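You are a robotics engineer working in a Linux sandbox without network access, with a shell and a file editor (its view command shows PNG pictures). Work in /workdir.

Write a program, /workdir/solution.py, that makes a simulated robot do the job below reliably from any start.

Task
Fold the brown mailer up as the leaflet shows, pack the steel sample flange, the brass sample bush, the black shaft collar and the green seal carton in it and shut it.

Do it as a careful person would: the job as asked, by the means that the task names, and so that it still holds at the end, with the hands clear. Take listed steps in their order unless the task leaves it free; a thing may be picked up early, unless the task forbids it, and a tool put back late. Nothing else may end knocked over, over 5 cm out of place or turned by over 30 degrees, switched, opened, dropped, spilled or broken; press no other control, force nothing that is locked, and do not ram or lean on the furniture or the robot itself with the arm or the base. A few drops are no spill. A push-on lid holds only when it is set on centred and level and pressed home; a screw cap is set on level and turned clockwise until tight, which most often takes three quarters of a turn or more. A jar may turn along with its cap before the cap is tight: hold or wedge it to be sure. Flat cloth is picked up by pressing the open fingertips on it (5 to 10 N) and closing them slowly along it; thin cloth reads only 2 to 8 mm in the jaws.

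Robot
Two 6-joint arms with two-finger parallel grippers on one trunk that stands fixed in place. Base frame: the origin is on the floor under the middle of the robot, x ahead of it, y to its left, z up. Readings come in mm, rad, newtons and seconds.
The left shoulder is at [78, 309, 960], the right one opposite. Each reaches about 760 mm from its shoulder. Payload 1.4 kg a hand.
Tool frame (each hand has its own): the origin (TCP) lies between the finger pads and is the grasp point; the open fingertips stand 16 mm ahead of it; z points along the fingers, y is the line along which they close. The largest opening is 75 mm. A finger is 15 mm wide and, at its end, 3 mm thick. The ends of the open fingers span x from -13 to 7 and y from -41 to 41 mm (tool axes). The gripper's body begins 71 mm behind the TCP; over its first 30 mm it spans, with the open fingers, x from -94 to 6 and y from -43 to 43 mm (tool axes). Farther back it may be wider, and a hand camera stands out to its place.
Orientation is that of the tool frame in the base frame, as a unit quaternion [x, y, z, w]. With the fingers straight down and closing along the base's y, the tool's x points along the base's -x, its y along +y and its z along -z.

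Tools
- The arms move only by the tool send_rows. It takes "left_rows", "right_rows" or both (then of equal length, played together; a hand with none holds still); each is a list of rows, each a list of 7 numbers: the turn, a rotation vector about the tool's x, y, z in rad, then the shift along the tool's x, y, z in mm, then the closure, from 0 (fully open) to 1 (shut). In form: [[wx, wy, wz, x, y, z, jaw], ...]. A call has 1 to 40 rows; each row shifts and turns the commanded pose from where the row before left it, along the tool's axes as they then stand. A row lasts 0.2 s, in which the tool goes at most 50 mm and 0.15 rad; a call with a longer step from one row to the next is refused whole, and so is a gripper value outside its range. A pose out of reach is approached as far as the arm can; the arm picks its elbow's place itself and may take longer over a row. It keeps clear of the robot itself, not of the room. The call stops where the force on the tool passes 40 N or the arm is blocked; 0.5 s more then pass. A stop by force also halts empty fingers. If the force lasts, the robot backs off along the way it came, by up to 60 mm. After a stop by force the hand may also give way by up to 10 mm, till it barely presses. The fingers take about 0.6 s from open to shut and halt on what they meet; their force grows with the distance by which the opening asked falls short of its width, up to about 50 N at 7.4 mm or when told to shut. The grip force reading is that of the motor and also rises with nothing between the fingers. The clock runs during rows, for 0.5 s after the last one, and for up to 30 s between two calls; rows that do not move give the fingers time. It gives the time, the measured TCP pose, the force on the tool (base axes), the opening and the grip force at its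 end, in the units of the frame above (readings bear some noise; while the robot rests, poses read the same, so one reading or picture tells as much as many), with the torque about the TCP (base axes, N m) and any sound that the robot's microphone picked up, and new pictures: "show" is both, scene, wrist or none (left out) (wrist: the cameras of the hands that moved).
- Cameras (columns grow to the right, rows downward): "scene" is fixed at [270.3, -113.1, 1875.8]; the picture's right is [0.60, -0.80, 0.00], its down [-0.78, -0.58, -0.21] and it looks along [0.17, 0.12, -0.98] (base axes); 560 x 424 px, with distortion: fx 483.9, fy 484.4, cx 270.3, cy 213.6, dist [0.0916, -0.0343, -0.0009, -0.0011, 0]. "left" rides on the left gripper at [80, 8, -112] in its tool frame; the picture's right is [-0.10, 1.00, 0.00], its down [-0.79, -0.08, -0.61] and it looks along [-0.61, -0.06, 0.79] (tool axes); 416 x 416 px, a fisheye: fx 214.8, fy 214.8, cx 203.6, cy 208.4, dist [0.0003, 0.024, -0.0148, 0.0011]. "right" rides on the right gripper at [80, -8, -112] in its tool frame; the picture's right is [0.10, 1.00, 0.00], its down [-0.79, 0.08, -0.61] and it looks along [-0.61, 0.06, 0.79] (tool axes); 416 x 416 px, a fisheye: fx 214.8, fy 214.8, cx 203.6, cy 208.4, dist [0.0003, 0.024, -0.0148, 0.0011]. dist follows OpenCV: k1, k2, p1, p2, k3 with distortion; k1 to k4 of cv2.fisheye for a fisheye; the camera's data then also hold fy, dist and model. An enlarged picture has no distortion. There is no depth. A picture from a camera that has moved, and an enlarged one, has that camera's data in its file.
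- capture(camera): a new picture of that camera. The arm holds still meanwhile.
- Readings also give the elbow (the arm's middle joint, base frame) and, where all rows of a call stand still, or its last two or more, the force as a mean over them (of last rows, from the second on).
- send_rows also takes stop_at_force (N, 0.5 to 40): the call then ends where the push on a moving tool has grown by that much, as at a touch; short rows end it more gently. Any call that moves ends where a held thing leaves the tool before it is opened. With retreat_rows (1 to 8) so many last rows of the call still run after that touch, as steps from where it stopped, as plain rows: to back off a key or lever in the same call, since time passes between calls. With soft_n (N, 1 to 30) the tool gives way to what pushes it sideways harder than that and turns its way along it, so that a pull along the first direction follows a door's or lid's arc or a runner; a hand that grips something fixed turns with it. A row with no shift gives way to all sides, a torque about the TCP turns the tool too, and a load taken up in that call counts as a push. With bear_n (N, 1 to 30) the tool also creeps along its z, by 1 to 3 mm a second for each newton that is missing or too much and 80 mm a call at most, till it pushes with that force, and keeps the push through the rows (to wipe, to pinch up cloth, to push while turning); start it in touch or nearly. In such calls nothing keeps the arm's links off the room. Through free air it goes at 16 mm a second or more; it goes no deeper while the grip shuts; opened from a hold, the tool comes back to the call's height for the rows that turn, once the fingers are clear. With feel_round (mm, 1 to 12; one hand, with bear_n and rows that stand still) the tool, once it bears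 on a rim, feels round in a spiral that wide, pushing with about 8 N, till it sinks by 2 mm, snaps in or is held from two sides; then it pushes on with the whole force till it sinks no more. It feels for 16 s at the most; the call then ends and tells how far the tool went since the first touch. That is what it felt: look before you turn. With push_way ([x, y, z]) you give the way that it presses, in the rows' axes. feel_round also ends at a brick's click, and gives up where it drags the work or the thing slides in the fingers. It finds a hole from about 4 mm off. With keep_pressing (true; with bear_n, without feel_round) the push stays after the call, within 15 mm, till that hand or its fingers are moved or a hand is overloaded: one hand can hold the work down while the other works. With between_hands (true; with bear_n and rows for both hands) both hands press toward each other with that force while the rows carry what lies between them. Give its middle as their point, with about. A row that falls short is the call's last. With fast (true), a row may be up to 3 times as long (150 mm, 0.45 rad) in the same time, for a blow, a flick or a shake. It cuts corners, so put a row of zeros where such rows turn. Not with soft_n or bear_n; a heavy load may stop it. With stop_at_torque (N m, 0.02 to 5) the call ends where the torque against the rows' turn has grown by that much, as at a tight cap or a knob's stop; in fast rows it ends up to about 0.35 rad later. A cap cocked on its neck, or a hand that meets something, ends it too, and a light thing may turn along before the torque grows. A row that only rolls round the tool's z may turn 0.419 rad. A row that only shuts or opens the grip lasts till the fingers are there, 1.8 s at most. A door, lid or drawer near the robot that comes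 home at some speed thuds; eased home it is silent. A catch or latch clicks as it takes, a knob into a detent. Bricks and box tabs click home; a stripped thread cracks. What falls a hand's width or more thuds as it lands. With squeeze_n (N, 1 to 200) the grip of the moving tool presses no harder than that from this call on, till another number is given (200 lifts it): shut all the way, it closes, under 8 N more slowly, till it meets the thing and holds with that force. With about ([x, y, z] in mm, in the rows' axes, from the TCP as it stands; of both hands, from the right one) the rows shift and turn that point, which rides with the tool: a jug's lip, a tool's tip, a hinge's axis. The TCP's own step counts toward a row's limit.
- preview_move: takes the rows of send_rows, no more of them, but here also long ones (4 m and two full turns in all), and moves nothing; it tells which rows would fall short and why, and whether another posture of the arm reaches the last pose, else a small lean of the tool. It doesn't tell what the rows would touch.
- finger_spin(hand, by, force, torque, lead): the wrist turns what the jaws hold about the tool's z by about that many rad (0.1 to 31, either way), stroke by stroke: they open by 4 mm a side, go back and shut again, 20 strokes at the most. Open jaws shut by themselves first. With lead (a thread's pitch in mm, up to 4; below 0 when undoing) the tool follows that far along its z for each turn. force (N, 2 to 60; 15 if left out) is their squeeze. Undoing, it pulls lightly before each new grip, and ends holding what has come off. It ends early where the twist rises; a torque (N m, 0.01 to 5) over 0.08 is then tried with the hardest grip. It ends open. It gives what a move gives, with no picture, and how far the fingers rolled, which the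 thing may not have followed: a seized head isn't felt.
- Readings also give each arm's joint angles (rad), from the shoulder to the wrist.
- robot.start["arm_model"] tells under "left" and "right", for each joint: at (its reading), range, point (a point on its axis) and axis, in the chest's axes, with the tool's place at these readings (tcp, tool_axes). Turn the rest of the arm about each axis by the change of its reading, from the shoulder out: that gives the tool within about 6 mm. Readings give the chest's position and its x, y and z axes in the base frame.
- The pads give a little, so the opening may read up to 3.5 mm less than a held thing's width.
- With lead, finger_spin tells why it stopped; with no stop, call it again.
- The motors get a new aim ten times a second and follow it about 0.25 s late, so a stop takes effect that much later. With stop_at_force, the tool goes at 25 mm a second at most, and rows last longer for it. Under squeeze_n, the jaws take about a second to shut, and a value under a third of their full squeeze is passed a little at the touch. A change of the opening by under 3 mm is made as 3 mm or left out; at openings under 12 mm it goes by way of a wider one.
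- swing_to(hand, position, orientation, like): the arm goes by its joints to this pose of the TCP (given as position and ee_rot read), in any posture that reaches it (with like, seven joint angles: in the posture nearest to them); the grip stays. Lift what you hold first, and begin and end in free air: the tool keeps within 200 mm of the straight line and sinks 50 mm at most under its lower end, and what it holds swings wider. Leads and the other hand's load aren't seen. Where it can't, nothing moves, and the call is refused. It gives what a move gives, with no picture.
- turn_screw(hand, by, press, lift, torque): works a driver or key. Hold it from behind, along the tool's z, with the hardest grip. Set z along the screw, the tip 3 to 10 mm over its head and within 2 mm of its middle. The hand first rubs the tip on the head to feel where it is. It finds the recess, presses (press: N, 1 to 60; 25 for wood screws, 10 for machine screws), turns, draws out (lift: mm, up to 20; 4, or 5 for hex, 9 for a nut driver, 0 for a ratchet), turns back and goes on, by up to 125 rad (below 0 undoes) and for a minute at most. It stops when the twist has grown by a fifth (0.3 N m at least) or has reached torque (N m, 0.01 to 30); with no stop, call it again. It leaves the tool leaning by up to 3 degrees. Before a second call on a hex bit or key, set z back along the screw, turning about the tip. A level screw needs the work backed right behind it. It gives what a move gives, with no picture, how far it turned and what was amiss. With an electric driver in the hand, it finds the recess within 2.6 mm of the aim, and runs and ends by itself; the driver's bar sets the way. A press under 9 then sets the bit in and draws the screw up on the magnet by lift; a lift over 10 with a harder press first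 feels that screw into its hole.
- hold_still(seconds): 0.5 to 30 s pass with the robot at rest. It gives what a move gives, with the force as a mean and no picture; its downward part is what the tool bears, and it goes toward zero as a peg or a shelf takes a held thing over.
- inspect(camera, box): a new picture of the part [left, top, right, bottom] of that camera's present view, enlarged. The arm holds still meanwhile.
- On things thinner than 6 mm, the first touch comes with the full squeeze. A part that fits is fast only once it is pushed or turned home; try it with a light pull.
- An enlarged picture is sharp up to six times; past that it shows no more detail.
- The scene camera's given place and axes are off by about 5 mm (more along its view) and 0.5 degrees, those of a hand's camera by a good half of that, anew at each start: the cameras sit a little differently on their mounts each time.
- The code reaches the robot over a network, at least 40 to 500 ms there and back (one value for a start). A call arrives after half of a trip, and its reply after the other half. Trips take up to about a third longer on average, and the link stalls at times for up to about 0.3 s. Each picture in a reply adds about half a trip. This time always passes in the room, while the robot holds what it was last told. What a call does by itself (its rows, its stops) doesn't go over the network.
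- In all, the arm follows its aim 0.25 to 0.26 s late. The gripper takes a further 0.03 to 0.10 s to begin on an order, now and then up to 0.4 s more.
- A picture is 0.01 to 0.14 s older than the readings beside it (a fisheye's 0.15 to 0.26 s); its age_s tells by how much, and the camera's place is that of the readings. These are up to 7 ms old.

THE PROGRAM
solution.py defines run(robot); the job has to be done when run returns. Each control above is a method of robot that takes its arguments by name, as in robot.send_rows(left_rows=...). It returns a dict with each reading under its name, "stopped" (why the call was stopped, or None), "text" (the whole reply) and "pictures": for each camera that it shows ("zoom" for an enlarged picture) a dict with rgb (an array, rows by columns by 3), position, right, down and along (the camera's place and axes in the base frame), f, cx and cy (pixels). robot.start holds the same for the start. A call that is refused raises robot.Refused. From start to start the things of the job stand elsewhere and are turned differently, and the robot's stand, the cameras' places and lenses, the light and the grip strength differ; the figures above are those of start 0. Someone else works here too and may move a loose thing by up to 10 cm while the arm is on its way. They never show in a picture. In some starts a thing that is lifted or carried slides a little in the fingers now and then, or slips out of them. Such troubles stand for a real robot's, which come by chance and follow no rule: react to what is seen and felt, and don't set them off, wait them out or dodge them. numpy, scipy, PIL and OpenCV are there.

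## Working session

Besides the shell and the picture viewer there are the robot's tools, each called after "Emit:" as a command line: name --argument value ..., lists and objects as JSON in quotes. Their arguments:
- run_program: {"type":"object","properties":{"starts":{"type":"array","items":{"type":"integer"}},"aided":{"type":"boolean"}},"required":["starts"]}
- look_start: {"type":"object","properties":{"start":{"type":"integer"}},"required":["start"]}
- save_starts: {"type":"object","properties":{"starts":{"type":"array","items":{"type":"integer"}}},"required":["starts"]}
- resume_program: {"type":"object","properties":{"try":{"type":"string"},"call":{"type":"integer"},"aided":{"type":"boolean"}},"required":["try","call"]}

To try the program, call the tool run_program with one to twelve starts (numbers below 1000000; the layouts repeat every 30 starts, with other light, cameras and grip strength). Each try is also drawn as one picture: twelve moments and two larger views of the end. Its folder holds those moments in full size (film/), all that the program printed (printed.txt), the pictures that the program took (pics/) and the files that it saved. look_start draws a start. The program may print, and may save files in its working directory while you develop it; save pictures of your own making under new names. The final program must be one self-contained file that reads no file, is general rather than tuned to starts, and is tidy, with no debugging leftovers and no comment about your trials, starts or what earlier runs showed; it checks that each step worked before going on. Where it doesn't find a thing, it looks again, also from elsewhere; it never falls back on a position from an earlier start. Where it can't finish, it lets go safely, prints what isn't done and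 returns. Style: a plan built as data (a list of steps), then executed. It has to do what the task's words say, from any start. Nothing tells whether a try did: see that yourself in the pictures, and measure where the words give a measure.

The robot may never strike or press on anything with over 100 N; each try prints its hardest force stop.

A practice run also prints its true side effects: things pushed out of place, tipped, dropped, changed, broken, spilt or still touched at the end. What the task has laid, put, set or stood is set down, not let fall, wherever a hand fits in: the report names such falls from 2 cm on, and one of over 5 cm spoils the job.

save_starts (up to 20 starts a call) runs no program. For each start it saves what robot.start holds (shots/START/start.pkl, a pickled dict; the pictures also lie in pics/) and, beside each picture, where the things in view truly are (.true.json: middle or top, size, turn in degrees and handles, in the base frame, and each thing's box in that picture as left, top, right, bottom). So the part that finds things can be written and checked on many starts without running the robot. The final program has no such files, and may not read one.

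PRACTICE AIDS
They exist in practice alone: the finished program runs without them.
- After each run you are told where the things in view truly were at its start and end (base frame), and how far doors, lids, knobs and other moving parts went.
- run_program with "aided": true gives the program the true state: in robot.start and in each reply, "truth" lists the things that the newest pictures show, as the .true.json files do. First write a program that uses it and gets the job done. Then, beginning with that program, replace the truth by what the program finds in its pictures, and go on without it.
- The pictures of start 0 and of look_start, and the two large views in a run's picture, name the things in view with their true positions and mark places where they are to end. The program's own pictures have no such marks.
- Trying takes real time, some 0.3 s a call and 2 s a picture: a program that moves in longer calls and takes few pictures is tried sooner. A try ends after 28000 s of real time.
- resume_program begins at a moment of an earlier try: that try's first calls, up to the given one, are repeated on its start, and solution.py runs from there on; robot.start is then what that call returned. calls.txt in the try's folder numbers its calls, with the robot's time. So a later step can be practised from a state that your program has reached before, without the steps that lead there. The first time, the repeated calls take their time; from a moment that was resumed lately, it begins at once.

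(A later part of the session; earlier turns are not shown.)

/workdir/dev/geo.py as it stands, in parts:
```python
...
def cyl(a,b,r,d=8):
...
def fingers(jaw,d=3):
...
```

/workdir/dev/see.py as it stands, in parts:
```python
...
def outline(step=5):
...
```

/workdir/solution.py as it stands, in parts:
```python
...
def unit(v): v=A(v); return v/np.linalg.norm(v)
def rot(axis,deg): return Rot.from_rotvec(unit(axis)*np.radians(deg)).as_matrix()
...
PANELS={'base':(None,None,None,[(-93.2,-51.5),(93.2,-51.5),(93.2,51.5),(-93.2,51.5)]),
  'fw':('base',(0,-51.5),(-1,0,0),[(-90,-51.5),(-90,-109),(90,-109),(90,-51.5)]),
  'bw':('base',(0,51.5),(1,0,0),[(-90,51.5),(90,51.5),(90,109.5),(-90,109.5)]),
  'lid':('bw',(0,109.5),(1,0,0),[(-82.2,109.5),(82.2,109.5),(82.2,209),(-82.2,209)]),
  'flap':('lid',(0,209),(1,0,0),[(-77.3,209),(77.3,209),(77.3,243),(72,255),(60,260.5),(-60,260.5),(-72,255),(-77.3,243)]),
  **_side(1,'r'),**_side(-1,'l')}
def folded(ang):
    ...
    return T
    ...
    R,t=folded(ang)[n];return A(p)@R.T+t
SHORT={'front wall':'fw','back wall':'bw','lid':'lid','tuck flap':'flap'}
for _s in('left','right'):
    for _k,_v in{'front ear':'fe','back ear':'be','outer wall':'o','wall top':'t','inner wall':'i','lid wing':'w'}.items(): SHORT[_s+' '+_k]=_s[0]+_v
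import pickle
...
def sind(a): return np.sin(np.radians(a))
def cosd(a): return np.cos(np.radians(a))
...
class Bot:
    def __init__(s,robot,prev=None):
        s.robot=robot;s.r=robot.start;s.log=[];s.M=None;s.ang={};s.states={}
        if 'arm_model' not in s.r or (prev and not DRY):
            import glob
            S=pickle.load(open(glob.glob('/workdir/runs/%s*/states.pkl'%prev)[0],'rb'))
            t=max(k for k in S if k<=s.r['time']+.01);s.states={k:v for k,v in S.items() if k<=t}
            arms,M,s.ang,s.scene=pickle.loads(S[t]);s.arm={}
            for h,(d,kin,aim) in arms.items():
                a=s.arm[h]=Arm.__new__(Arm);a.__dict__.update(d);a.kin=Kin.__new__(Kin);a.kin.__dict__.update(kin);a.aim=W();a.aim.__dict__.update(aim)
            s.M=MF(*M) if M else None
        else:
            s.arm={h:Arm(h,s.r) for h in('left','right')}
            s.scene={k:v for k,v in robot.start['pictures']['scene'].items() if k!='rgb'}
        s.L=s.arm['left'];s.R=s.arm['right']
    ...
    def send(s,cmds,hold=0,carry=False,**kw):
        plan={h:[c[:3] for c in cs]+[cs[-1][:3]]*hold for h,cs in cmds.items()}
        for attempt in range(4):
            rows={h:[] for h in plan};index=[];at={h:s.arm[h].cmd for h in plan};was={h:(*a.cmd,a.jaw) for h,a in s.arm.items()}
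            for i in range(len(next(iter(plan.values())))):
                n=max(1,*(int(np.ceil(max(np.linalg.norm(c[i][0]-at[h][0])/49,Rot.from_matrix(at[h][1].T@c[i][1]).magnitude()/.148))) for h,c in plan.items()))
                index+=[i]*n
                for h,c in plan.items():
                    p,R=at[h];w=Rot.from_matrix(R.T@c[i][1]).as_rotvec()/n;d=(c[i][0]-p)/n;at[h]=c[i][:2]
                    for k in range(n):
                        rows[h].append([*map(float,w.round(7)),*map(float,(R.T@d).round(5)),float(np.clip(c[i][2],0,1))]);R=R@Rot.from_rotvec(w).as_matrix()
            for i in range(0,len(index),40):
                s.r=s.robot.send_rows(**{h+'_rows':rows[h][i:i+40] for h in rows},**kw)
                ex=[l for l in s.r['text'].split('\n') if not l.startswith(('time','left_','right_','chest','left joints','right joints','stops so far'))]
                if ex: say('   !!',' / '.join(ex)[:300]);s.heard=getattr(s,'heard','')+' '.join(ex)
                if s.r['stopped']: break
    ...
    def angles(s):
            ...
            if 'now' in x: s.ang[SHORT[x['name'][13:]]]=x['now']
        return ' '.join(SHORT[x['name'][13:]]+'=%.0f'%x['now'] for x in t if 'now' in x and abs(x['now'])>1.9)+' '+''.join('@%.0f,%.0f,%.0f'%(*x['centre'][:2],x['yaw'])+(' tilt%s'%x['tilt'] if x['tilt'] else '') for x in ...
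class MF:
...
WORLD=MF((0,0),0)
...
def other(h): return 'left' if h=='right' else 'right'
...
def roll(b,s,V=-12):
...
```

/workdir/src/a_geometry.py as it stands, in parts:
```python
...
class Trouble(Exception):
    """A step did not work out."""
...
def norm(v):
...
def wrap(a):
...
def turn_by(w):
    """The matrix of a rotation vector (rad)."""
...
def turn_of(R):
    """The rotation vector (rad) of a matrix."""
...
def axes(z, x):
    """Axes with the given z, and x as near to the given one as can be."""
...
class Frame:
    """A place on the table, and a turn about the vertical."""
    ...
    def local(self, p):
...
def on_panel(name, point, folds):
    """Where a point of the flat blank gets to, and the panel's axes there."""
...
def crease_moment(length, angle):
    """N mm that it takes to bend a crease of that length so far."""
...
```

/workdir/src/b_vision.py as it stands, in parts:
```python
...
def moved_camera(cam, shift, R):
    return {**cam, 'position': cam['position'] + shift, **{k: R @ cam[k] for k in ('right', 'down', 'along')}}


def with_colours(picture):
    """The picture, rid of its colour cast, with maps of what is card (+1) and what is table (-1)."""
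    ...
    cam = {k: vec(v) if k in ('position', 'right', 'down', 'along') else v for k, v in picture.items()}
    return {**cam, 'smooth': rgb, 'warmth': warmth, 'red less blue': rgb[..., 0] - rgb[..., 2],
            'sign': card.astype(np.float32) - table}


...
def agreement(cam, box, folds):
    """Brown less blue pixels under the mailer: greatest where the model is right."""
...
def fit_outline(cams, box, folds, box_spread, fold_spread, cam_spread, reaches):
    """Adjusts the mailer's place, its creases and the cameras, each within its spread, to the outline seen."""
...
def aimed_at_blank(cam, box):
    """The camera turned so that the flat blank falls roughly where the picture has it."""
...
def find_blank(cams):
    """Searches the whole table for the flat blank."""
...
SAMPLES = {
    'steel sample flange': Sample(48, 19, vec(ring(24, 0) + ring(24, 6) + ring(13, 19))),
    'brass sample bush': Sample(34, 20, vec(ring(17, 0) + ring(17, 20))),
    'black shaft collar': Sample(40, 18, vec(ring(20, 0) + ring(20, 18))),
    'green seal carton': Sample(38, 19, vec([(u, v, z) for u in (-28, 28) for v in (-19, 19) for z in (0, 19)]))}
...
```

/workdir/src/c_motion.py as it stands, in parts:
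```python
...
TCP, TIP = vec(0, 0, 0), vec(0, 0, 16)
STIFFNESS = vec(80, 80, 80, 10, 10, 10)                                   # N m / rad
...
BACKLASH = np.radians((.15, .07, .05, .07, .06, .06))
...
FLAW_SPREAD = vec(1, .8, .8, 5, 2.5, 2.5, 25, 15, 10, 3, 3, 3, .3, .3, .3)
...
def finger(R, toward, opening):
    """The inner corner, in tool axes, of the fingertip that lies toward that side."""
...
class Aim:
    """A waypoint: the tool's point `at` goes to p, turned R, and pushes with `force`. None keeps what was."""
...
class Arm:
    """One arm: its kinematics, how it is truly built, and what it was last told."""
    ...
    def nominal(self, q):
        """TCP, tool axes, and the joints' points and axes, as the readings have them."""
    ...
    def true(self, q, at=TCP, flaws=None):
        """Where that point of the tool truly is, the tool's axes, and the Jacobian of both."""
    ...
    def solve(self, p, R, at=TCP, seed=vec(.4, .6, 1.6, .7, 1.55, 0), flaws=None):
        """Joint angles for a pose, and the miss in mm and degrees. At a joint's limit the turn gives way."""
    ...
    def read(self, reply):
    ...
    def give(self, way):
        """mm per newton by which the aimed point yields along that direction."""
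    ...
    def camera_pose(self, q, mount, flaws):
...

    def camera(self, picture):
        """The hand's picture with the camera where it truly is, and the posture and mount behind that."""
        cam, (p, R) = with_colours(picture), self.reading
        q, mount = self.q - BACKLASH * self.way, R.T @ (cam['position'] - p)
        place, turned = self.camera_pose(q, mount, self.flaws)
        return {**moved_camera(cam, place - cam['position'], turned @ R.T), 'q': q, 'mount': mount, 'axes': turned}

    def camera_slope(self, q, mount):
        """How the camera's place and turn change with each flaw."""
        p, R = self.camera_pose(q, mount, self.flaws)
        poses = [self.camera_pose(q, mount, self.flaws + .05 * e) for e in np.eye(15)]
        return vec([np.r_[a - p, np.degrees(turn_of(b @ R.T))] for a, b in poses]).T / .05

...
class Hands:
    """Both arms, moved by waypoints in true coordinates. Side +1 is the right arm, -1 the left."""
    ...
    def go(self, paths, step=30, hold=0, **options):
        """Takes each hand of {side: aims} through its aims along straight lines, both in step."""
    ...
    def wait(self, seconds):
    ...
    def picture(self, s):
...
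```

```bash
cd /workdir && cat > src/d_job.py <<'E'

# ---------------------------------------------------------------- what all steps share

FLAT_PLACE, WORK_PLACE = Frame((405, -45), 0), Frame((395, 0), -90)


def view(s, x=WORK_PLACE.o[0] - 12, y=0):
    """The open hand above its own side, its camera looking in at the mailer."""
    return Aim(vec(x, y - s * 110, TABLE + 180), WORLD.hand(0, s * 25, -s * 90), 75)


def aside(s):
    """The open hand well out of the way, its camera looking over its side of the table."""
    return Aim(vec(400, -s * 380, TABLE + 210), WORLD.hand(25, 0, 180), 75)


class Job:
    """The hands, and what is known of the mailer and the samples."""

    def __init__(self, robot):
        self.robot, self.hands = robot, Hands(robot)
        self.arm, self.go, self.swing = self.hands.arm, self.hands.go, self.hands.swing
        self.box, self.folds, self.samples = None, {}, {}
        self.holds = {1: None, -1: None}

    def look(self, doubtful={}, slip=10, sides=(1, -1)):
        """Measures the mailer's place and creases. Doubtful creases are searched for from where they should be."""
        cams = [self.hands.picture(s) for s in sides]
        box, folds = self.box, {**self.folds, **doubtful}
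        spread = {name: 12 if name in doubtful else 4 for name in folds}
        fit = fit_outline(cams, box, folds, (slip, slip / 3), spread, (1, .2), (slip + 6, slip, 5))
        box, folds = fit.box, fit.folds
        for name in doubtful:
            angles = folds[name] + np.arange(-100, 61, 10)
            folds[name] = max(angles[angles > -15], key=lambda a: sum(
                agreement(cam, box, {**folds, name: a}) for cam in fit.cams) - 2 * abs(a - folds[name]))
        fit = fit_outline(cams, box, folds, (5, 2), spread, (1, .2), (9, 5, 3, 3))
        if fit.edges < 50:
            raise Trouble('the mailer is not seen where it should be')
        self.box, self.folds = fit.box, fit.folds
        return fit.cams

    def need(self, name, least):
        if self.folds.get(name, 0) < least:
            raise Trouble('the %s panel stands at %.0f degrees only' % (name, self.folds.get(name, 0)))

    def brace(self, s, push):
        """The aim with which a holding hand bears a level push on the mailer."""
        aim = self.arm[s].aim
        return Aim(force=(-push[0], -push[1], aim.force[2]), at=aim.at)

    def sweep(self, s, path, chunk, step=12, brace=0., settle=1):
        """Pushes card along (aim, direction, newtons) waypoints, pushing more or less by the lag that is read."""
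        arm, extra = self.arm[s], 0
        chunks = [path[i:i + chunk] for i in range(0, len(path), chunk)]
        for i, part in enumerate(chunks + [path[-1:]] * settle):
            aims = []
            for aim, way, push in part:
                push = way * max(push + extra, 0)
                aims.append(Aim(aim.p + .3 * push, aim.R, aim.opening, aim.force + push, aim.at))
            holder = {-s: [self.brace(-s, brace * aim.force) for aim in aims]} if brace else {}
            self.go({s: aims, **holder}, step)
            lag = (aims[-1].p - arm.place()) @ way
            extra += np.clip(.7 * lag / arm.give(way), -3, 3)
            if i >= len(chunks) - 1 and lag < 2.5:
                break
        return lag

    def let_go(self, s):
        """Eases off, opens a little and draws the hand back along its fingers."""
        arm = self.arm[s]
        at, opening = arm.aim.at, min(75, arm.opening + 22)
        self.go({s: [Aim(arm.place(), at=at), Aim(opening=opening, at=at)]}, hold=2, squeeze_n=200)
        self.go({s: Aim(arm.aim.p - arm.aim.R[:, 2] * 75 + Z * 10, at=at)})
        self.holds[s] = None

    def stand_back(self, *sides):
        """Lifts the hands and takes them to where their cameras see the mailer."""
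        self.go({s: Aim(vec(*self.arm[s].aim.p[:2], max(self.arm[s].aim.p[2], TABLE + 130)), at=self.arm[s].aim.at)
                 for s in sides}, 45)
        self.swing({s: view(s) for s in sides})

    def free_hands(self):
        for s in SIDE:
            if self.arm[s].place(TIP)[2] < TABLE + 150:
                self.let_go(s)
        self.stand_back(1, -1)


# ---------------------------------------------------------------- getting ready

def search_blank(job, cams):
    fit = fit_outline(cams, find_blank(cams), {}, (20, 5), {}, (2, .3), (9, 5, 3))
    if fit.edges < 100:
        raise Trouble('the blank is not found')
    job.box = fit.box


def find_mailer(job):
    job.go({s: Aim(arm.aim.p + Z * max(0, TABLE + 200 - arm.aim.p[2])) for s, arm in job.arm.items()})
    job.swing({s: aside(s) for s in SIDE})
    try:
        search_blank(job, [with_colours(job.robot.capture(camera='scene')['pictures']['scene'])])
    except Trouble:
        job.swing({1: view(1)})
        search_blank(job, [job.hands.picture(1)])


def hand_points(arm, q):
    """The outermost points of a hand and its wrist."""
    p, R, joints, _ = arm.nominal(q)
    return np.vstack([p + vec((90, 0, -112), (-94, 0, -60), (0, 45, 16), (0, -45, 16), (-44, 0, -166)) @ R.T, joints[3]])


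def in_free_air(arm, postures):
    points = np.vstack([hand_points(arm, q) for q in postures])
    return points[:, 2].min() > TABLE + 65 and 215 < points[:, 0].min() and points[:, 0].max() < 600


def telling_postures(job, s, count):
    """Postures over the work place that see the blank and together tell most about the arm's flaws."""
    arm, rng, mount, options = job.arm[s], np.random.default_rng(count), vec(80, 0, -112), []
    for _ in range(4000):
        R = WORLD.hand(rng.uniform(-35, 50), s * rng.uniform(-30, 50), 180 + s * rng.uniform(-50, 120))
        p = vec(rng.uniform(320, 500), s * rng.uniform(-220, 40), TABLE + rng.uniform(90, 170))
        sight = job.box.point(0, 45, 0) - p - R @ mount
        if len(options) < 50 and norm(sight) < 380 and unit(sight) @ R @ (-.3, 0, .95) > .93:
            q, miss, lean = arm.solve(p, R)
            if miss + lean < .5 and in_free_air(arm, [q]):
                options.append((q, arm.camera_slope(q, mount) * vec(1, 1, 1, 4, 4, 4)[:, None]))
    info, chosen = np.diag(FLAW_SPREAD ** -2), []
    while options and len(chosen) < count:
        q, slope = options.pop(int(np.argmax([np.linalg.slogdet(info + j.T @ j)[1] for _, j in options])))
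        info = info + slope.T @ slope
        chosen.append(q)
    return sorted(chosen, key=lambda q: abs(q[5] - min(c[5] for c in chosen)))


def sight_of_blank(job, cam, rough):
    fit = fit_outline([aimed_at_blank(cam, job.box) if rough else cam], job.box, {}, (.01, .01), {}, (10, 3),
                      (20, 14, 9, 5, 3, 3) if rough else (9, 5, 3, 3))
    turned = turn_by(np.radians(fit.change[-3:])) @ axes_of(fit.cams[0], cam, fit.change)
    return cam['q'], cam['mount'], fit.cams[0]['position'], turned, fit.cover[-6:, -6:]


def calibrate(job, s):
    """Learns how far the hand and its camera truly lie from the readings, by looking at the blank from all round."""
    arm, taken, sights = job.arm[s], [], []
    for q in telling_postures(job, s, 8):
        if not in_free_air(arm, np.linspace(arm.goal, q, 8)):
            job.swing({s: view(s)}, hold=0)
        job.swing({s: Aim(*arm.true(q, TIP)[:2], 75)}, hold=2)
        taken.append(job.hands.picture(s))
    job.swing({s: aside(s)})
    for rough in (True, False):
        sights = [sight_of_blank(job, arm.corrected(cam), rough) for cam in taken]
        misfits = arm.learn(sights)
    arm.aim = Aim(*arm.true(arm.goal, TIP)[:2], 75)
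    if (misfits < 3).sum() < 6:
        raise Trouble('the pictures of the blank do not agree')


def on_blank(point):
    return any(cv2.pointPolygonTest(p.outline.astype(np.float32), tuple(point[:2]), True) > 0 for p in PANELS.values())


def drag(job, middle, turn):
    """Presses on the blank with both hands, takes its middle to that place and turns it."""
    start, press = job.box.point(0, 45, 3), 10
    near = -X * np.clip(start[0] - 470, 0, 45)
    above, stroke = {}, {}
    for s in SIDE:
        way = [start + (middle - start) * t + rot(Z, turn * (t - .5)) @ (near - Y * s * 95) for t in np.linspace(0, 1, 7)]
        above[s] = Aim(way[0] + Z * 70, WORLD.hand(12 - near[0] / 3, s * 20, 180), 0)
        stroke[s] = [Aim(way[0] + Z * 8), Aim(way[0]), Aim(force=-Z * press)]
        stroke[s] += [Aim(b, force=(b - a) / max(norm(b - a), 3) * press * .65 - Z * press) for a, b in zip(way, way[1:])]
        stroke[s].append(Aim(force=-Z * press))
    job.swing(above, hold=0)
    job.go({s: aims[0] for s, aims in stroke.items()})
    job.go({s: aims[1:] for s, aims in stroke.items()}, 10, hold=1)
    middle = np.mean([arm.place() for arm in job.arm.values()], 0) - near
    job.go({s: [Aim(arm.place(), force=-Z * 2), Aim(arm.place() + Z * 60)] for s, arm in job.arm.items()})
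    yaw = job.box.yaw + .85 * turn
    job.box = Frame(middle - rot(Z, yaw) @ (0, 45, 0), yaw)


def place_blank(job):
    """Drags the blank in front of the robot, the lid to the left: the long walls are then folded across the robot."""
    goal = FLAT_PLACE.point(0, 45, 3)
    for _ in range(9):
        job.swing({s: view(s) for s in SIDE})
        search_blank(job, [job.hands.picture(s) for s in SIDE])
        off, turn = norm(job.box.point(0, 45, 3) - goal), wrap(FLAT_PLACE.yaw - job.box.yaw)
        if off < 14 and abs(turn) < 5:
            return job.look()
        drag(job, goal, 0 if off > 45 else np.clip(1.15 * turn, -55, 55))
    raise Trouble('the blank does not follow the hands')

E
python3 - <<'E'
s=open('/workdir/src/d_job.py').read()
s=s.replace("""    fit = fit_outline([aimed_at_blank(cam, job.box) if rough else cam], job.box, {}, (.01, .01), {}, (10, 3),
                      (20, 14, 9, 5, 3, 3) if rough else (9, 5, 3, 3))
    turned = turn_by(np.radians(fit.change[-3:])) @ axes_of(fit.cams[0], cam, fit.change)
    return cam['q'], cam['mount'], fit.cams[0]['position'], turned, fit.cover[-6:, -6:]
""","""    fit = fit_outline([aimed_at_blank(cam, job.box) if rough else cam], job.box, {}, (.01, .01), {}, (10, 3),
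                      (20, 14, 9, 5, 3, 3) if rough else (9, 5, 3, 3))
    return cam['q'], cam['mount'], fit.cams[0]['position'], fit.cams[0]['axes'], fit.cover[-6:, -6:]
""")
s=s.replace("""def on_blank(point):
    return any(cv2.pointPolygonTest(p.outline.astype(np.float32), tuple(point[:2]), True) > 0 for p in PANELS.values())


""","")
s=s.replace("""    middle = np.mean([arm.place() for arm in job.arm.values()], 0) - near
    job.go({s: [Aim(arm.place(), force=-Z * 2), Aim(arm.place() + Z * 60)] for s, arm in job.arm.items()})
    yaw = job.box.yaw + .85 * turn
    job.box = Frame(middle - rot(Z, yaw) @ (0, 45, 0), yaw)
""","""    job.go({s: [Aim(arm.place(), force=-Z * 2), Aim(arm.place() + Z * 60)] for s, arm in job.arm.items()})
""")
open('/workdir/src/d_job.py','w').write(s)
s=open('/workdir/src/b_vision.py').read()
s=s.replace("""    return {**cam, 'position': cam['position'] + shift, **{k: R @ cam[k] for k in ('right', 'down', 'along')}}""","""    turned = {k: R @ cam[k] for k in ('right', 'down', 'along', 'axes') if k in cam}
    return {**cam, **turned, 'position': cam['position'] + shift}""")
open('/workdir/src/b_vision.py','w').write(s)
s=open('/workdir/src/c_motion.py').read()
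a=s.index("    def camera(self, picture):");b=s.index("    def camera_slope")
s=s[:a]+'''    def camera(self, picture):
        """The hand's picture, with the posture, mount and tool axes that it was taken with."""
        cam, (p, R) = with_colours(picture), self.reading
        return self.corrected({**cam, 'q': self.q - BACKLASH * self.way, 'mount': (cam['position'] - p) @ R, 'axes': R})

    def corrected(self, cam):
        """The camera where it truly was."""
        place, turned = self.camera_pose(cam['q'], cam['mount'], self.flaws)
        return moved_camera(cam, place - cam['position'], turned @ cam['axes'].T)

'''+s[b:]
open('/workdir/src/c_motion.py','w').write(s)
E
cat > src/e_fold.py <<'E'

# ---------------------------------------------------------------- front and back wall

def hook_edge(job, s, edge, inward, R, push):
    """Sets a fingertip on the table behind an edge of the blank and leans it on that edge."""
    at, p = finger(R, -inward, 75), edge - inward * 7
    job.swing({s: Aim(p + Z * 70, R, 75, at=at)})
    job.go({s: Aim(p + Z * 14, at=at)})
    job.go({s: [Aim(p, at=at), Aim(force=-Z * 2, at=at)]}, 8)
    p = job.arm[s].place() + inward * 10
    aims = [Aim(p, force=inward * f - Z * (3 - i / 2), at=at) for i, f in enumerate(np.linspace(3, push, 4)[1:])]
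    job.go({s: aims, -s: job.brace(-s, inward * push / 2)}, 3, hold=1)
    return at, job.arm[s].place() - edge


def wall_push(job, name, u, height, angle):
    """A point on the outside of the front or back wall at that angle, and the way to push there."""
    side = 1 if name == 'back' else -1
    p, R = on_panel(name, (u, side * (51.5 + height), -2.5), {name: angle})
    return job.box.point(p), job.box.way(R[:, 2])


def bend_wall(job, s, name, u, begin, leans):
    """Pushes a wall far past upright, so that it springs back to upright."""
    path = []
    for a in np.linspace(begin, 142, 12):
        p, way = wall_push(job, name, u, 43, a)
        R = job.box.hand(11, s * np.interp(a, (95, 155), leans), 180)
        path.append((Aim(p, R), way, crease_moment(180, a) / 43 * np.clip((a - 35) / 45, 0, 1)))
    job.sweep(s, path, 4, brace=.5)


def ease_wall(job, s, name, u):
    """Follows a bent wall as it springs back, and leaves it."""
    aims = []
    for a in (130, 110, 90, 65):
        p, way = wall_push(job, name, u, 43, a)
        aims.append(Aim(p, force=way * max(a - 80, 0) / 14))
    job.go({s: aims + [Aim(job.box.point(u, -s * 185, 85))]}, 15)


def fold_front(job):
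    """The left hand holds the blank; the right lifts the front wall, bends it over and stays on it."""
    box, u = job.box, 25
    spot = box.point(u, 32, 3)
    job.swing({-1: Aim(spot + Z * 80, box.hand(10, -38, 180), 0)})
    job.go({-1: Aim(spot + Z * 11)})
    job.go({-1: [Aim(spot), Aim(force=-Z * 18)]}, 8)
    if job.folds.get('front', 0) < 22:
        at, off = hook_edge(job, 1, box.point(u, -109, 0), box.way(Y), box.hand(5, 10, 180), 9)
        path = []
        for a in np.arange(8, 73, 8):
            p, R = on_panel('front', vec(u, -109, 0) + off @ box.R, {'front': a})
            path.append((Aim(box.point(p), force=box.way(R[:, 1]) * 9, at=at), box.way(R[:, 2]),
                         1.5 + crease_moment(180, a) / 45))
        job.sweep(1, path, 3, 8, brace=.5)
        p = job.arm[1].place()
        job.go({1: [Aim(p, at=at), Aim(p + box.way(0, -45, 10), at=at)], -1: job.brace(-1, Z)})
    job.swing({1: Aim(box.point(u, -150, 70), box.hand(11, 55, 180), 0)})
    job.look({'front': max(35, job.folds.get('front', 0))})
    job.need('front', 22)
    begin = max(35, job.folds['front'] - 10)
    job.go({1: [Aim(job.box.point(u, -125, 14)), Aim(wall_push(job, 'front', u, 43, begin - 10)[0])]}, 20)
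    bend_wall(job, 1, 'front', u, begin, (55, 45))
    p = job.arm[-1].place()
    job.go({1: Aim(job.arm[1].place(), force=job.box.way(0, 4, -15)), -1: [Aim(p), Aim(p + Z * 50)]})
    job.go({-1: Aim(job.box.point(10, 200, 90))})
    job.look({'front': 142, 'right front ear': -15, 'left front ear': -15})
    job.need('front', 125)


def fold_back(job):
    """The left hand gets under the lid by its flap, raises the back wall with it and bends that over too."""
    box, u = job.box, 10
    at, off = hook_edge(job, -1, box.point(u, 260.5, 0), -box.way(Y), box.hand(5, -10, 180), 6.5)
    path = []
    for a in np.linspace(0, 26, 9)[1:]:
        k = min(1, a / 15)
        p = on_panel('flap', (u, 260.5, 0), {'back': a, 'lid': 14 * k, 'flap': 6 * k})[0]
        way = unit(vec(u, 51.5, 1.5) - p)
        path.append((Aim(box.point(p) + off, force=box.way(way) * 6.5, at=at), box.way(np.cross(way, X)), 1.2 * k))
    job.sweep(-1, path, 4, brace=.5, settle=0)
    p = job.arm[-1].place()
    job.go({-1: [Aim(p, at=at), Aim(p + box.way(0, 70, 10), at=at)]}, 20)
    job.go({-1: Aim(box.point(u, 300, 70), box.hand(11, -55, 180), 0)})
    job.look({'back': 3, 'lid': 12, 'flap': 0})
    box = job.box
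    if on_panel('flap', (0, 260, 0), job.folds)[0][2] < 18:
        raise Trouble('the lid has not come off the table')

    def round_crease(a, radius):
        return box.point(u, 51.5 + radius * cosd(a), 1.5 + radius * sind(a))
    job.go({-1: [Aim(box.point(u, 285, 12)), Aim(round_crease(3, 174))]}, 20)
    job.sweep(-1, [(Aim(round_crease(a, 176)), box.way(0, -sind(a), cosd(a)), crease_moment(180, .72 * a) / 176)
                   for a in np.arange(14, 113, 14)], 4, 25, brace=.5, settle=0)
    job.go({-1: [Aim(round_crease(a, 180)) for a in (95, 75, 55, 35)]
            + [Aim(round_crease(22, 190)), Aim(box.point(u, 130, 26))]}, 25)
    bend_wall(job, -1, 'back', u, 40, (55, 40))
    job.go({-1: Aim(wall_push(job, 'back', u, 43, 149)[0], force=box.way(0, -6, -16))}, hold=2)
    job.hands.wait(15)
    ease_wall(job, -1, 'back', u)
    ease_wall(job, 1, 'front', 25)
    job.swing({s: view(s, y=-s * 40) for s in SIDE})
    job.folds.update({name: -8 for name in PANELS if 'ear' in name})
    job.look({'front': 85, 'back': 80, 'lid': 0}, 25)
    job.need('front', 80)
    job.need('back', 65)


# ---------------------------------------------------------------- holding the mailer

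def front_grip(box, s, lean, back=0., **aim):
    """The hand astride its end of the front wall, leaning outward."""
    p, R = on_panel('front', (s * 53, -85.5, 1.5), {'front': 88})
    R = box.R @ R @ axes((-s * sind(lean), cosd(lean), 0), (s, 0, 0))
    return Aim(box.point(p) - R[:, 2] * back, R, at=TCP, **aim)


def pinch(job, s, what, thickness=(.8, 6)):
    job.go({s: Aim(opening=0, at=job.arm[s].aim.at)}, hold=2, squeeze_n=200)
    if not thickness[0] < job.arm[s].opening < thickness[1]:
        raise Trouble('the %s is not in the fingers' % what)
    job.holds[s] = what


def hold_front(job, s, lean=28):
    """Holds the mailer down by its front wall with this hand, and frees the other."""
    if job.holds[s] != 'front wall':
        job.swing({s: front_grip(Frame(job.box.o, job.box.yaw, TABLE + 35), s, lean, 50, opening=30)})
        job.go({s: front_grip(job.box, s, lean, 50)})
        job.go({s: front_grip(job.box, s, lean)}, 15)
        pinch(job, s, 'front wall')
    job.go({s: front_grip(job.box, s, lean, force=-Z * 14)})
    if job.holds[-s]:
        job.let_go(-s)
        job.stand_back(-s)
    job.look({'front': 88})


def turn_mailer(job):
    """Takes the mailer by its front wall and turns that toward the robot."""
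    if job.holds[-1] != 'front wall':
        job.swing({1: aside(1)})
        job.go({-1: [Aim(job.box.point(-155, 170, 150), job.box.hand(10, -20, 110), 30), Aim(job.box.point(-155, 0, 150)),
                     Aim(job.box.point(-110, -55, 130), job.box.hand(15, -10, 130))]})
        job.go({-1: [front_grip(Frame(job.box.o, job.box.yaw, TABLE + 30), -1, 28, 50), front_grip(job.box, -1, 28, 50)]})
        job.go({-1: front_grip(job.box, -1, 28)}, 15)
        pinch(job, -1, 'front wall')
    for _ in range(3):
        box = job.box
        shift, turn = WORK_PLACE.o - box.o, wrap(WORK_PLACE.yaw - box.yaw)
        if norm(shift) < 10 and abs(turn) < 4:
            return
        way = [Frame(box.o + shift * t, box.yaw + turn * t, TABLE + 2 * (t < 1)) for t in np.linspace(0, 1, 10)[1:]]
        job.go({-1: [front_grip(place, -1, 28) for place in way]}, hold=2)
        job.swing({1: view(1)})
        job.box = WORK_PLACE
        job.look(slip=20)
    raise Trouble('the mailer does not follow the hand')


# ---------------------------------------------------------------- ears and side walls

def fold_ear(job, s, wall):
    """Pushes an ear round with the shut fingers, far past square."""
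    box, name, side = job.box, '%s %s ear' % (SIDE[s], wall), 1 if wall == 'back' else -1

    def hand(a):
        if wall == 'front':
            return box.hand(-s * 50, 0, 90 - s * 90)
        marks = (-8, 25, 50, 75, 100, 125, 150)
        return box.hand(-s * np.interp(a, marks, (50, 57, 57, 55, 44, 35, 27)),
                        np.interp(a, marks, (-5, -5, 5, 31, 48, 49, 50)), 270)

    def spot(a, off=0.):
        point = s * 118, side * (51.5 + np.interp(a, (90, 148), (22, 16))), -3.5 - off
        p, R = on_panel(name, point, {**job.folds, name: a})
        return box.point(p), box.way(R[:, 2])
    begin = job.folds.get(name, 0) - 4
    p = spot(begin, 12)[0]
    job.swing({s: Aim(p + box.way(s * 55, 4 * side, 50), hand(begin), 0)})
    job.go({s: [Aim(p + box.way(s * 30, 4 * side, 5)), Aim(p)]}, 20)
    path = [(Aim(spot(a)[0], hand(a)), spot(a)[1], .7 * crease_moment(52, a) / 28) for a in np.linspace(begin + 6, 148, 12)]
    job.sweep(s, path, 4)
    job.go({s: [Aim(spot(a)[0], force=spot(a)[1] * (a - 80) / 45) for a in (130, 110)]
            + [Aim(spot(88, 6)[0]), Aim(spot(88, 30)[0] + box.way(0, -side * 12, 22))]}, 15)
    job.folds[name] = 78


def fold_ears(job, s):
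    hold_front(job, -s)
    names = ['%s %s ear' % (SIDE[s], wall) for wall in ('back', 'front')]
    for wall, name in zip(('back', 'front'), names):
        if job.folds.get(name, 0) < 50:
            fold_ear(job, s, wall)
    job.stand_back(s)
    job.look({name: job.folds[name] for name in ['back'] + names})
    for name in names:
        job.need(name, 45)


def roll_point(job, s, outer, top, inner, along, v=0., off=-3.5):
    """A point outside the inner wall with the side folded so; the way to push there, and the way along the wall."""
    side = SIDE[s]
    folds = {side + ' outer': outer, side + ' top': top, side + ' inner': inner}
    p, R = on_panel(side + ' inner', (s * (158.1 + along), v, off), folds)
    return job.box.point(p), job.box.way(R[:, 2]), job.box.way(s * R[:, 0])


def raise_side(job, s):
    """The holding hand tips the mailer; the other gets under this side and pushes it up."""
    hold_front(job, -s, 14)
    box, side, held = job.box, SIDE[s], job.arm[-s].aim
    tip, pivot = box.R @ rot(Y, -s * 8) @ box.R.T, box.point(-s * 93, 0, 0)
    job.swing({s: Aim(box.point(s * 250, 0, 70), box.hand(-s * 44, 0, 90 - s * 90), 0)})
    job.go({-s: Aim(pivot + tip @ (held.p - pivot), tip @ held.R, at=TCP)})
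    job.go({s: [Aim(box.point(s * 240, 0, 12)), Aim(box.point(s * 192, 0, 12))]}, 20)
    job.go({-s: [Aim(held.p, held.R, at=TCP), held]})
    path = []
    for outer, top in (12, 8), (25, 16), (40, 26), (55, 36), (70, 46), (82, 54), (90, 62), (90, 70):
        p, way, _ = roll_point(job, s, outer, top / 2, top / 2, 37)
        path.append((Aim(p), way, crease_moment(105, outer) / 95))
    job.sweep(s, path, 4, 18, settle=0)
    job.go({s: [Aim(roll_point(job, s, outer, top / 2, top / 2, 37)[0]) for outer, top in ((70, 55), (50, 40), (30, 25))]
            + [Aim(box.point(s * 230, 0, 70))]}, 20)
    job.stand_back(s)
    job.folds.update({side + ' inner': 0, side + ' front ear': 84, side + ' back ear': 76})
    job.look({side + ' outer': 45, side + ' top': 24, 'back': job.folds['back']})
    job.need(side + ' outer', 30)


def wing_grip(box, s, back, lid, off=0., **aim):
    R = box.hand(-s * 50, -min(15, 90 - back - lid), 90 - s * 90)
    p = on_panel('lid', (s * 113, 166, 1.5), {'back': back, 'lid': lid})[0]
    return Aim(box.point(p) - R[:, 2] * off, R, at=TCP, **aim)


def hold_wing(job, s):
    """Takes the lid by a wing, and by that holds the back wall upright and the mailer down."""
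    if job.holds[s] != 'wing':
        job.free_hands()
        job.look({'back': job.folds['back']})
        box, back, lid = job.box, job.folds['back'], job.folds['lid']
        job.swing({s: wing_grip(box, s, back, lid, 70, opening=50)})
        job.go({s: wing_grip(box, s, back, lid)}, 20)
        pinch(job, s, 'wing')
        job.go({s: [wing_grip(box, s, a, b, force=box.way(0, -f, -n))
                    for a, b, f, n in ((back, lid, 0, 8), ((back + 91) / 2, -3, 1, 10), (91, -6, 2, 12))]}, 10, hold=2)
    job.look({'back': 89, 'lid': 0})
    job.need('back', 82)


def roll_hand(job, s, lean):
    return job.box.hand(-s * lean, 22, 270)


def lock_tab(job, s):
    """Draws the inner wall down between lightly shut fingers till its tab clicks into the slot."""
    p, job.hands.heard = job.arm[s].place(), ''
    job.go({s: Aim(p, opening=0)}, hold=4, squeeze_n=7)
    for push in (16, 24):
        job.go({s: Aim(p, force=-Z * push)}, hold=3)
        if 'click' in job.hands.heard:
            job.go({s: Aim(job.arm[s].place(), force=-Z * 12)}, hold=2, squeeze_n=200)
            return True
    return False


def roll_side(job, s):
    """Rolls the inner wall over the ears with one finger, pinches it to the outer wall and locks it."""
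    if job.holds[-s] != 'side wall':
        hold_wing(job, -s)
    box, side, arm, v = job.box, SIDE[s], job.arm[s], -12
    inward = box.way(-s, 0, 0)

    def lean_on(which, p, lean, opening, force=(0, 0, 0)):
        R = roll_hand(job, s, lean)
        return Aim(p, R, opening, force, finger(R, which * inward, opening))
    job.swing({s: lean_on(1, box.point(s * 200, v, 135), 20, 75)})
    job.go({s: lean_on(1, box.point(s * 166, v, 72), 20, 75)})
    path = []
    for outer, top, inner, opening, lean in ((46, 24, 2, 75, 20), (62, 28, 4, 75, 22), (78, 38, 8, 75, 25),
                                             (90, 48, 12, 75, 28), (90, 60, 24, 75, 32), (90, 68, 36, 70, 35),
                                             (90, 72, 43, 66, 36), (90, 75, 48, 62, 36)):
        p, way, along = roll_point(job, s, outer, top, inner, 32, v, -2)
        push = crease_moment(97, top) / 38 * min(1, (top - 24) / 15)
        path.append((lean_on(1, p, lean, opening, along * push * .6 * (inner > 20)), way, push))
    job.sweep(s, path, 2, settle=0)
    job.go({s: lean_on(1, arm.aim.p, 36, 45, arm.aim.force)})
    p = arm.place(finger(arm.aim.R, -inward, 45))
    job.go({s: [lean_on(-1, p, 29, 38, -Z * 2), lean_on(-1, p, 20, 30, -Z * 2)]}, hold=1)
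    p = box.point(s * 89.8, v + 2, 22)
    job.go({s: Aim(p + inward * 8, roll_hand(job, s, 6), 26)}, 6)
    job.go({s: [Aim(p + inward * 4, roll_hand(job, s, 3), 18), Aim(p, roll_hand(job, s, 0), 9)]}, 3, hold=2)
    if not lock_tab(job, s):
        raise Trouble('the tab has not clicked')
    job.holds[s] = 'side wall'
    job.folds.update({side + ' outer': 90, side + ' top': 82, side + ' inner': 98, side + ' front ear': 90,
                      side + ' back ear': 90, 'front': 88, 'back': 89})
    job.let_go(-s)
    job.stand_back(-s)
    job.look()

E
cat > src/h_plan.py <<'E'

# ---------------------------------------------------------------- the plan

Step = namedtuple('Step', 'what do details')

PLAN = [
    Step('find the mailer', find_mailer, ()),
    Step('calibrate the right hand', calibrate, (1,)),
    Step('calibrate the left hand', calibrate, (-1,)),
    Step('bring the blank to the work place', place_blank, ()),
    Step('fold the front wall up', fold_front, ()),
    Step('fold the back wall up', fold_back, ()),
    Step('turn the mailer', turn_mailer, ()),
    Step('fold the right ears in', fold_ears, (1,)),
    Step('fold the left ears in', fold_ears, (-1,)),
    Step('raise the left side', raise_side, (-1,)),
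    Step('raise the right side', raise_side, (1,)),
    Step('roll and lock the right side', roll_side, (1,)),
    Step('roll and lock the left side', roll_side, (-1,)),
]


def run(robot):
    job = Job(robot)
    for step in PLAN:
        step.do(job, *step.details)
E
cat > dev/hooks.py <<'E'

# ---- dev hooks
import pickle,glob,time as _time,traceback
np.set_printoptions(precision=1,suppress=True,linewidth=200)
DRY=globals().get('DRY',False)
def say(*a): print(*a) if DRY else print(*a,file=open('log.txt','a'))
def n3(v): return ','.join('%.0f'%x for x in v)
AB={'front':'fw','back':'bw','lid':'lid','flap':'fl'};TN={'front wall':'front','back wall':'back','lid':'lid','tuck flap':'flap'}
for _s in('left','right'):
    for _k,_v,_a in(('front ear','front ear','fe'),('back ear','back ear','be'),('outer wall','outer','o'),('wall top','top','t'),('inner wall','inner','i'),('lid wing','wing','w')): TN[_s+' '+_k]=_s+' '+_v;AB[_s+' '+_v]=_s[0]+_a
class D: job=None;ang={};shown={};box=None;t=0;calls=0;things={};states={};looks=[];step=0;W0=None
def note_truth(r):
    D.t=r.get('time',D.t)
    for x in r.get('truth') or []:
        if 'now' in x: D.ang[TN[x['name'][13:]]]=x['now']
        elif x['name']=='brown mailer': D.box=(*x['centre'][:2],x['yaw'],x['tilt'])
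        elif x['name'] in SAMPLES: D.things[x['name']]=x
def changes():
    o=''
    for k,v in D.ang.items():
        if abs(v-D.shown.get(k,0))>=2.5: o+=' %s=%.0f'%(AB[k],v);D.shown[k]=v
    if D.box and norm(vec(D.box)-D.shown.get('box',0))>=2: o+=' @'+n3(D.box);D.shown['box']=vec(D.box)
    return o
class Spy:
    def __init__(s,robot): s.r=robot;s.start=robot.start;s.Refused=robot.Refused
    def __getattr__(s,k):
        def f(**kw):
            r=getattr(s.r,k)(**kw);D.calls+=1;note_truth(r)
            ex=[l for l in r.get('text','').split('\n') if not l.startswith(('time','left','right','chest','stops so far','picture','scene')) and l]
            if ex and k!='capture' and k!='inspect': say('   !!',' / '.join(ex)[:110])
            return r
        return f
_send=Hands.send
def send(self,poses,hold,**kw):
    try: _send(self,poses,hold,**kw)
    finally:
        if not DRY:
            B=D.job.box or WORLD;o='c%d'%D.calls
            for s in poses:
                a=self.arm[s];p=a.place();e=p-a.aim.p
                if p[2]<TABLE+150 or norm(e)>5: o+=' %s %s e%s F%s%s'%(a.name[0].upper(),n3(B.local(p)),n3(e@B.R),n3(a.force@B.R),' op%.0f'%a.opening if 1<a.opening<74 else '')
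            c=changes()
            if c or ' ' in o: say(o+c)
Hands.send=send
_look=Job.look
def look(self,doubtful={},*a,**k):
    before=(self.box.o,self.box.yaw,dict(self.folds))
    cams=_look(self,doubtful,*a,**k)
    D.looks.append((D.calls,[{k:v for k,v in c.items() if k not in('smooth','warmth','red less blue','sign')} for c in cams],before,doubtful,dict(D.ang),D.box,(self.box.o,self.box.yaw,dict(self.folds))));pickle.dump(D.looks,open('looks.pkl','wb'))
    o='   look c%d'%D.calls
    if D.box and D.W0:
        T=Frame(D.W0.point(D.box[0],D.box[1],0),D.box[2]+D.W0.yaw);o+=' err %s,%.1f'%(n3(T.local(self.box.o)[:2]),wrap(self.box.yaw-T.yaw))
    say(o,*['%s %.0f(%s)'%(AB[k],v,'%.0f'%D.ang[k] if k in D.ang else '?') for k,v in self.folds.items() if k in doubtful or abs(v-D.ang.get(k,v))>7])
    return cams
if not DRY: Job.look=look
_learn=Arm.learn
def learn(self,s): m=_learn(self,s);say('   learn',self.flaws,m);return m
Arm.learn=learn
def freeze(job):
    arms={s:{k:(v.__dict__ if k=='aim' else v) for k,v in a.__dict__.items()} for s,a in job.arm.items()};fr=lambda f:f and (f.o,f.yaw)
    rest={k:v for k,v in job.__dict__.items() if k not in('robot','hands','arm','go','swing','box','samples')}
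    return pickle.dumps((arms,fr(job.box),{k:fr(v) for k,v in job.samples.items()},rest,D.ang,D.calls,D.step,fr(D.W0),D.things,D.box))
def thaw(robot,prev):
    S=pickle.load(open(glob.glob('/workdir/runs/%s*/states.pkl'%prev)[0],'rb'));t=min(S,key=lambda k:abs(k-robot.start['time']));D.states={k:v for k,v in S.items() if k<=t}
    arms,box,samples,rest,D.ang,D.calls,D.step,W0,D.things,D.box=pickle.loads(S[t]);fr=lambda f:f and Frame(f[0],f[1],f[0][2]);D.W0=fr(W0)
    job=Job.__new__(Job);job.robot=robot;h=job.hands=Hands.__new__(Hands);h.robot=robot;h.heard='';h.arm={}
    for s,d in arms.items():
        a=h.arm[s]=Arm.__new__(Arm);a.__dict__.update(d);a.aim=Aim();a.aim.__dict__.update(d['aim'])
    job.arm,job.go,job.swing=h.arm,h.go,h.swing;job.box=fr(box);job.samples={k:fr(v) for k,v in samples.items()};job.__dict__.update(rest)
    say('resumed at',t,robot.start['time'],'step',D.step);return job
def mark(job,what=''):
    D.states[D.t]=freeze(job)
    if not DRY: pickle.dump(D.states,open('states.pkl','wb'))
    say('== c%d t%.0f %s'%(D.calls,D.t,what))
def begin(robot,prev=None):
    robot=Spy(robot);note_truth(robot.start);D.job=thaw(robot,prev) if prev else Job(robot);return D.job
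def steps(job,last=99):
    while D.step<min(last,len(PLAN)):
        step=PLAN[D.step];mark(job,'%d %s'%(D.step,step.what))
        try: step.do(job,*step.details)
        except Trouble as e: say('TROUBLE',e);mark(job,'trouble');return False
        if D.step==0 and D.box: R=rot(Z,job.box.yaw-D.box[2]);D.W0=Frame(job.box.o-R@vec(*D.box[:2],0),job.box.yaw-D.box[2],0)
        D.step+=1
    mark(job,'end');return True
E
cat > dev/dry2.py <<'E'
# dry2.py script [start] [-v]: kinematic dry run of src + hooks + script; prints worst margins per step (or per call with -v)
import sys,json,glob,pickle
sys.path.insert(0,'/workdir/dev')
import geo
from scipy.spatial import cKDTree
DRY=True
for f in sorted(glob.glob('/workdir/src/*.py'))+['/workdir/dev/hooks.py']: exec(compile(open(f).read(),f,'exec'))
def seg(a,b,n=12): return a+np.linspace(0,1,n)[:,None]*(b-a)
RAD=np.r_[[60]*12,[47]*12,[47]*12]
def links(P): return np.vstack([seg(P[2],P[3]),seg(P[3],P[4]),seg(P[4],P[5])])
def guard(Pa,Pb): return (np.linalg.norm(links(Pa)[:,None]-links(Pb)[None],axis=2)-RAD[:,None]-RAD[None]).min()
_H={}
def cloud(h,jaw):
    k=(h,round(jaw*15))
    if k not in _H:
        H=geo.hand(h,k[1]/15);f=H['fing'];g=37.5*(1-k[1]/15);t=np.interp(-f[:,2],[-16,5,20,48],[3,7,12,24]);f[1::4,1]=-g-0*t[1::4];f[2::4,1]=g+t[2::4];f[3::4,1]=-g-t[3::4]
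        _H[k]=np.vstack(list(H.values())+[geo.cyl((-44,0,-135),(-44,0,-200),38)])
    return _H[k]
def panel_gap(P,ang):
    o={}
    for n,(R,t) in folded(ang).items():
        Q=(P-t)@R;poly=PANELS[n].outline;lo,hi=poly.min(0),poly.max(0)
        Q=Q[(np.abs(Q[:,2])<30)&(Q[:,:2]>lo-25).all(1)&(Q[:,:2]<hi+25).all(1)]
        if not len(Q): continue
        e=np.roll(poly,-1,0)-poly;r=Q[:,None,:2]-poly[None]
        s=np.clip((r*e).sum(2)/(e*e).sum(1),0,1);d=np.linalg.norm(r-s[...,None]*e,axis=2).min(1)
        c=e[:,0]*r[...,1]-e[:,1]*r[...,0];ins=(c>=0).all(1)|(c<=0).all(1)
        o[n]=np.hypot(np.where(ins,0,d),Q[:,2]-1.5).min()-1.5
    return o
V='-v' in sys.argv;LOW=[];worst={}
class Fake:
    Refused=Exception
    def __init__(s,n):
        s.start=pickle.load(open(f'/workdir/shots/{n}/start.pkl','rb'));s.start['truth']=json.load(open(f'/workdir/shots/{n}/pics/000_scene.true.json'))['things']
    def capture(s,camera): return s.start
def _dry_send(self,poses,hold,**kw):
    m=dict(guard=999,hands=99,table=999,minx=999,maxx=0,joint=9,lean=0);pg={};job=D.job
    for i in range(len(next(iter(poses.values())))):
        P={};C={}
        for s,a in self.arm.items():
            if s in poses:
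                a.told=poses[s][i][:2];a.jaw=poses[s][i][2];a.q=a.track.pop(0);a.reading=a.nominal(a.q)[:2];a.opening=max(75*(1-a.jaw),getattr(a,'thick',2))
                m['joint']=min(m['joint'],np.minimum(a.q-a.range[:,0],a.range[:,1]-a.q).min());a.qc=a.qcs.pop(0)
            p,R,_=a.true(a.q);c=cloud(a.name,getattr(a,'jaw',0));C[s]=p+c@R.T;P[s]=a.nominal(getattr(a,'qc',a.q))[2]
            if s in poses:
                body=C[s][c[:,2]<2];m['table']=min(m['table'],body[:,2].min()-720);LOW.append(body[body[:,2]<748][::5,:2])
                m['minx']=min(m['minx'],(a.told[0]+c@a.told[1].T)[:,0].min(),P[s][3,0]-10);m['maxx']=max(m['maxx'],C[s][:,0].max())
                if job.box and job.folds and (V or Free[0]):
                    for n,d in panel_gap(job.box.local(body),job.folds).items(): pg[a.name[0]+'.'+AB.get(n,n)]=min(pg.get(a.name[0]+'.'+AB.get(n,n),99),d)
        m['guard']=min(m['guard'],guard(P[1],P[-1]));m['hands']=min(m['hands'],cKDTree(C[1][::3]).query(C[-1][::3],distance_upper_bound=99)[0].min())
    m['lean']=Lean[0];Lean[0]=0;self.heard+='click'
    bad=m['guard']<35 or m['hands']<12 or m['minx']<190 or m['joint']<.12 or m['lean']>1 or m['maxx']>620 or (Free[0] and (m['table']<35 or min(pg.values(),default=99)<8))
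    fr=[f for f in traceback.extract_stack() if '/src/' in f.filename and 'c_motion' not in f.filename or f.filename.endswith('script')]
    if V or bad: print('  %s%s %s'%('~' if Free[0] else '',''.join(SIDE[s][0] for s in poses),'/'.join('%s:%d'%(f.name,f.lineno) for f in fr[-2:])),'g%.0f h%.0f t%.0f x%.0f..%.0f j%.2f l%.0f'%tuple(m.values()),' '.join('%s:%.0f'%x for x in pg.items() if x[1]<8),'<<<' if bad and V else '')
Free=[0];Lean=[0]
_cmd=Arm.command
def command(self,q,aim):
    r=_cmd(self,q,aim);self.__dict__.setdefault('track',[]).append(q+BACKLASH*self.way)
    self.__dict__.setdefault('qcs',[]).append(q+self.true(q,aim.at)[2][:3].T@aim.force/1000/STIFFNESS)
    if not Free[0] or norm(self.true(q,aim.at)[0]-aim.p)<3: Lean[0]=max(Lean[0],np.degrees(norm(turn_of(self.true(q)[1]@aim.R.T))))
    return r
Arm.command=command;Hands.send=_dry_send;Hands.wait=lambda s,t:0;Hands.picture=lambda s,h:None
_swing=Hands.swing
def swing(self,*a,**k):
    Free[0]=1;_swing(self,*a,**k);Free[0]=0
Hands.swing=swing
def _dlook(self,doubtful={},*a,**k): self.folds={**self.folds,**doubtful};return []
Job.look=_dlook
def search_blank(job,cams): job.box=job.box or Frame(D.box[:2],D.box[2])
def sight_of_blank(*a): return 0
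Arm.learn=lambda s,x:np.zeros(9);Arm.corrected=lambda s,c:c
_drag=drag
def drag(job,middle,turn):
    _drag(job,middle,turn);yaw=job.box.yaw+.85*turn;job.box=Frame(middle-rot(Z,yaw)@(0,45,0),yaw)
if __name__=='__main__':
    exec(compile(open(sys.argv[1]).read(),'script','exec'))
    run(Fake(int(sys.argv[2]) if len(sys.argv)>2 and sys.argv[2]!='-v' else 14))
E
cat > dev/mk.sh <<'E'
#!/bin/sh
cd /workdir; if [ $# -gt 0 ]; then cat src/*.py dev/hooks.py $@ > solution.py; else cat src/*.py > solution.py; fi
E
cat > dev/u1.py <<'E'
def run(robot):
    steps(begin(robot))
E
time python3 dev/dry2.py dev/u1.py 14
```

```text
== c0 t0 0 find the mailer
  rl run:2/find_mailer:100 g385 h99 t237 x168..408 j0.08 l0  
  ~rl run:2/find_mailer:101 g410 h99 t220 x176..467 j0.15 l0  
== c1 t0 1 calibrate the right hand
  ~r run:2/calibrate:151 g429 h99 t81 x234..508 j0.55 l7  
== c1 t0 2 calibrate the left hand
  ~l run:2/calibrate:151 g262 h99 t78 x235..566 j0.11 l0  
== c1 t0 3 bring the blank to the work place
== c1 t0 4 fold the front wall up
== c1 t0 5 fold the back wall up
== c1 t0 6 turn the mailer
  l run:2/turn_mailer:144 g159 h99 t140 x183..416 j0.67 l0  
  l run:2/turn_mailer:146 g162 h99 t74 x186..386 j0.74 l0  
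== c1 t0 7 fold the right ears in
  ~r fold_ears:195/fold_ear:181 g170 h99 t35 x249..435 j0.45 l0  
== c1 t0 8 fold the left ears in
  r fold_ears:191/hold_front:131 g59 h2 t30 x291..389 j0.91 l0  
  r hold_front:132/pinch:120 g59 h1 t31 x292..389 j0.93 l0  
  r fold_ears:191/hold_front:133 g60 h1 t31 x266..389 j0.93 l0  
  l hold_front:135/let_go:73 g59 h1 t30 x271..389 j0.93 l0  
  ~l fold_ears:195/fold_ear:181 g170 h99 t35 x249..435 j0.45 l0  
== c1 t0 9 raise the left side
== c1 t0 10 raise the right side
  ~l raise_side:212/hold_front:129 g8 h5 t115 x287..422 j0.69 l0  
  l raise_side:212/hold_front:130 g2 h3 t80 x287..386 j0.94 l0  
  l raise_side:212/hold_front:131 g-28 h1 t32 x287..388 j1.05 l0  
  l hold_front:132/pinch:120 g-28 h0 t32 x292..388 j1.11 l0  
  l raise_side:212/hold_front:133 g-30 h0 t32 x273..388 j1.11 l0  
  r hold_front:135/let_go:73 g-30 h0 t32 x275..388 j1.11 l0  
  r hold_front:135/let_go:74 g-12 h3 t60 x288..388 j0.89 l0  
  r hold_front:136/stand_back:79 g16 h9 t127 x290..387 j0.84 l0  
== c1 t0 11 roll and lock the right side
== c1 t0 12 roll and lock the left side
== c1 t0 end
real	0m8.247s
user	0m8.145s
sys	0m0.124s
```

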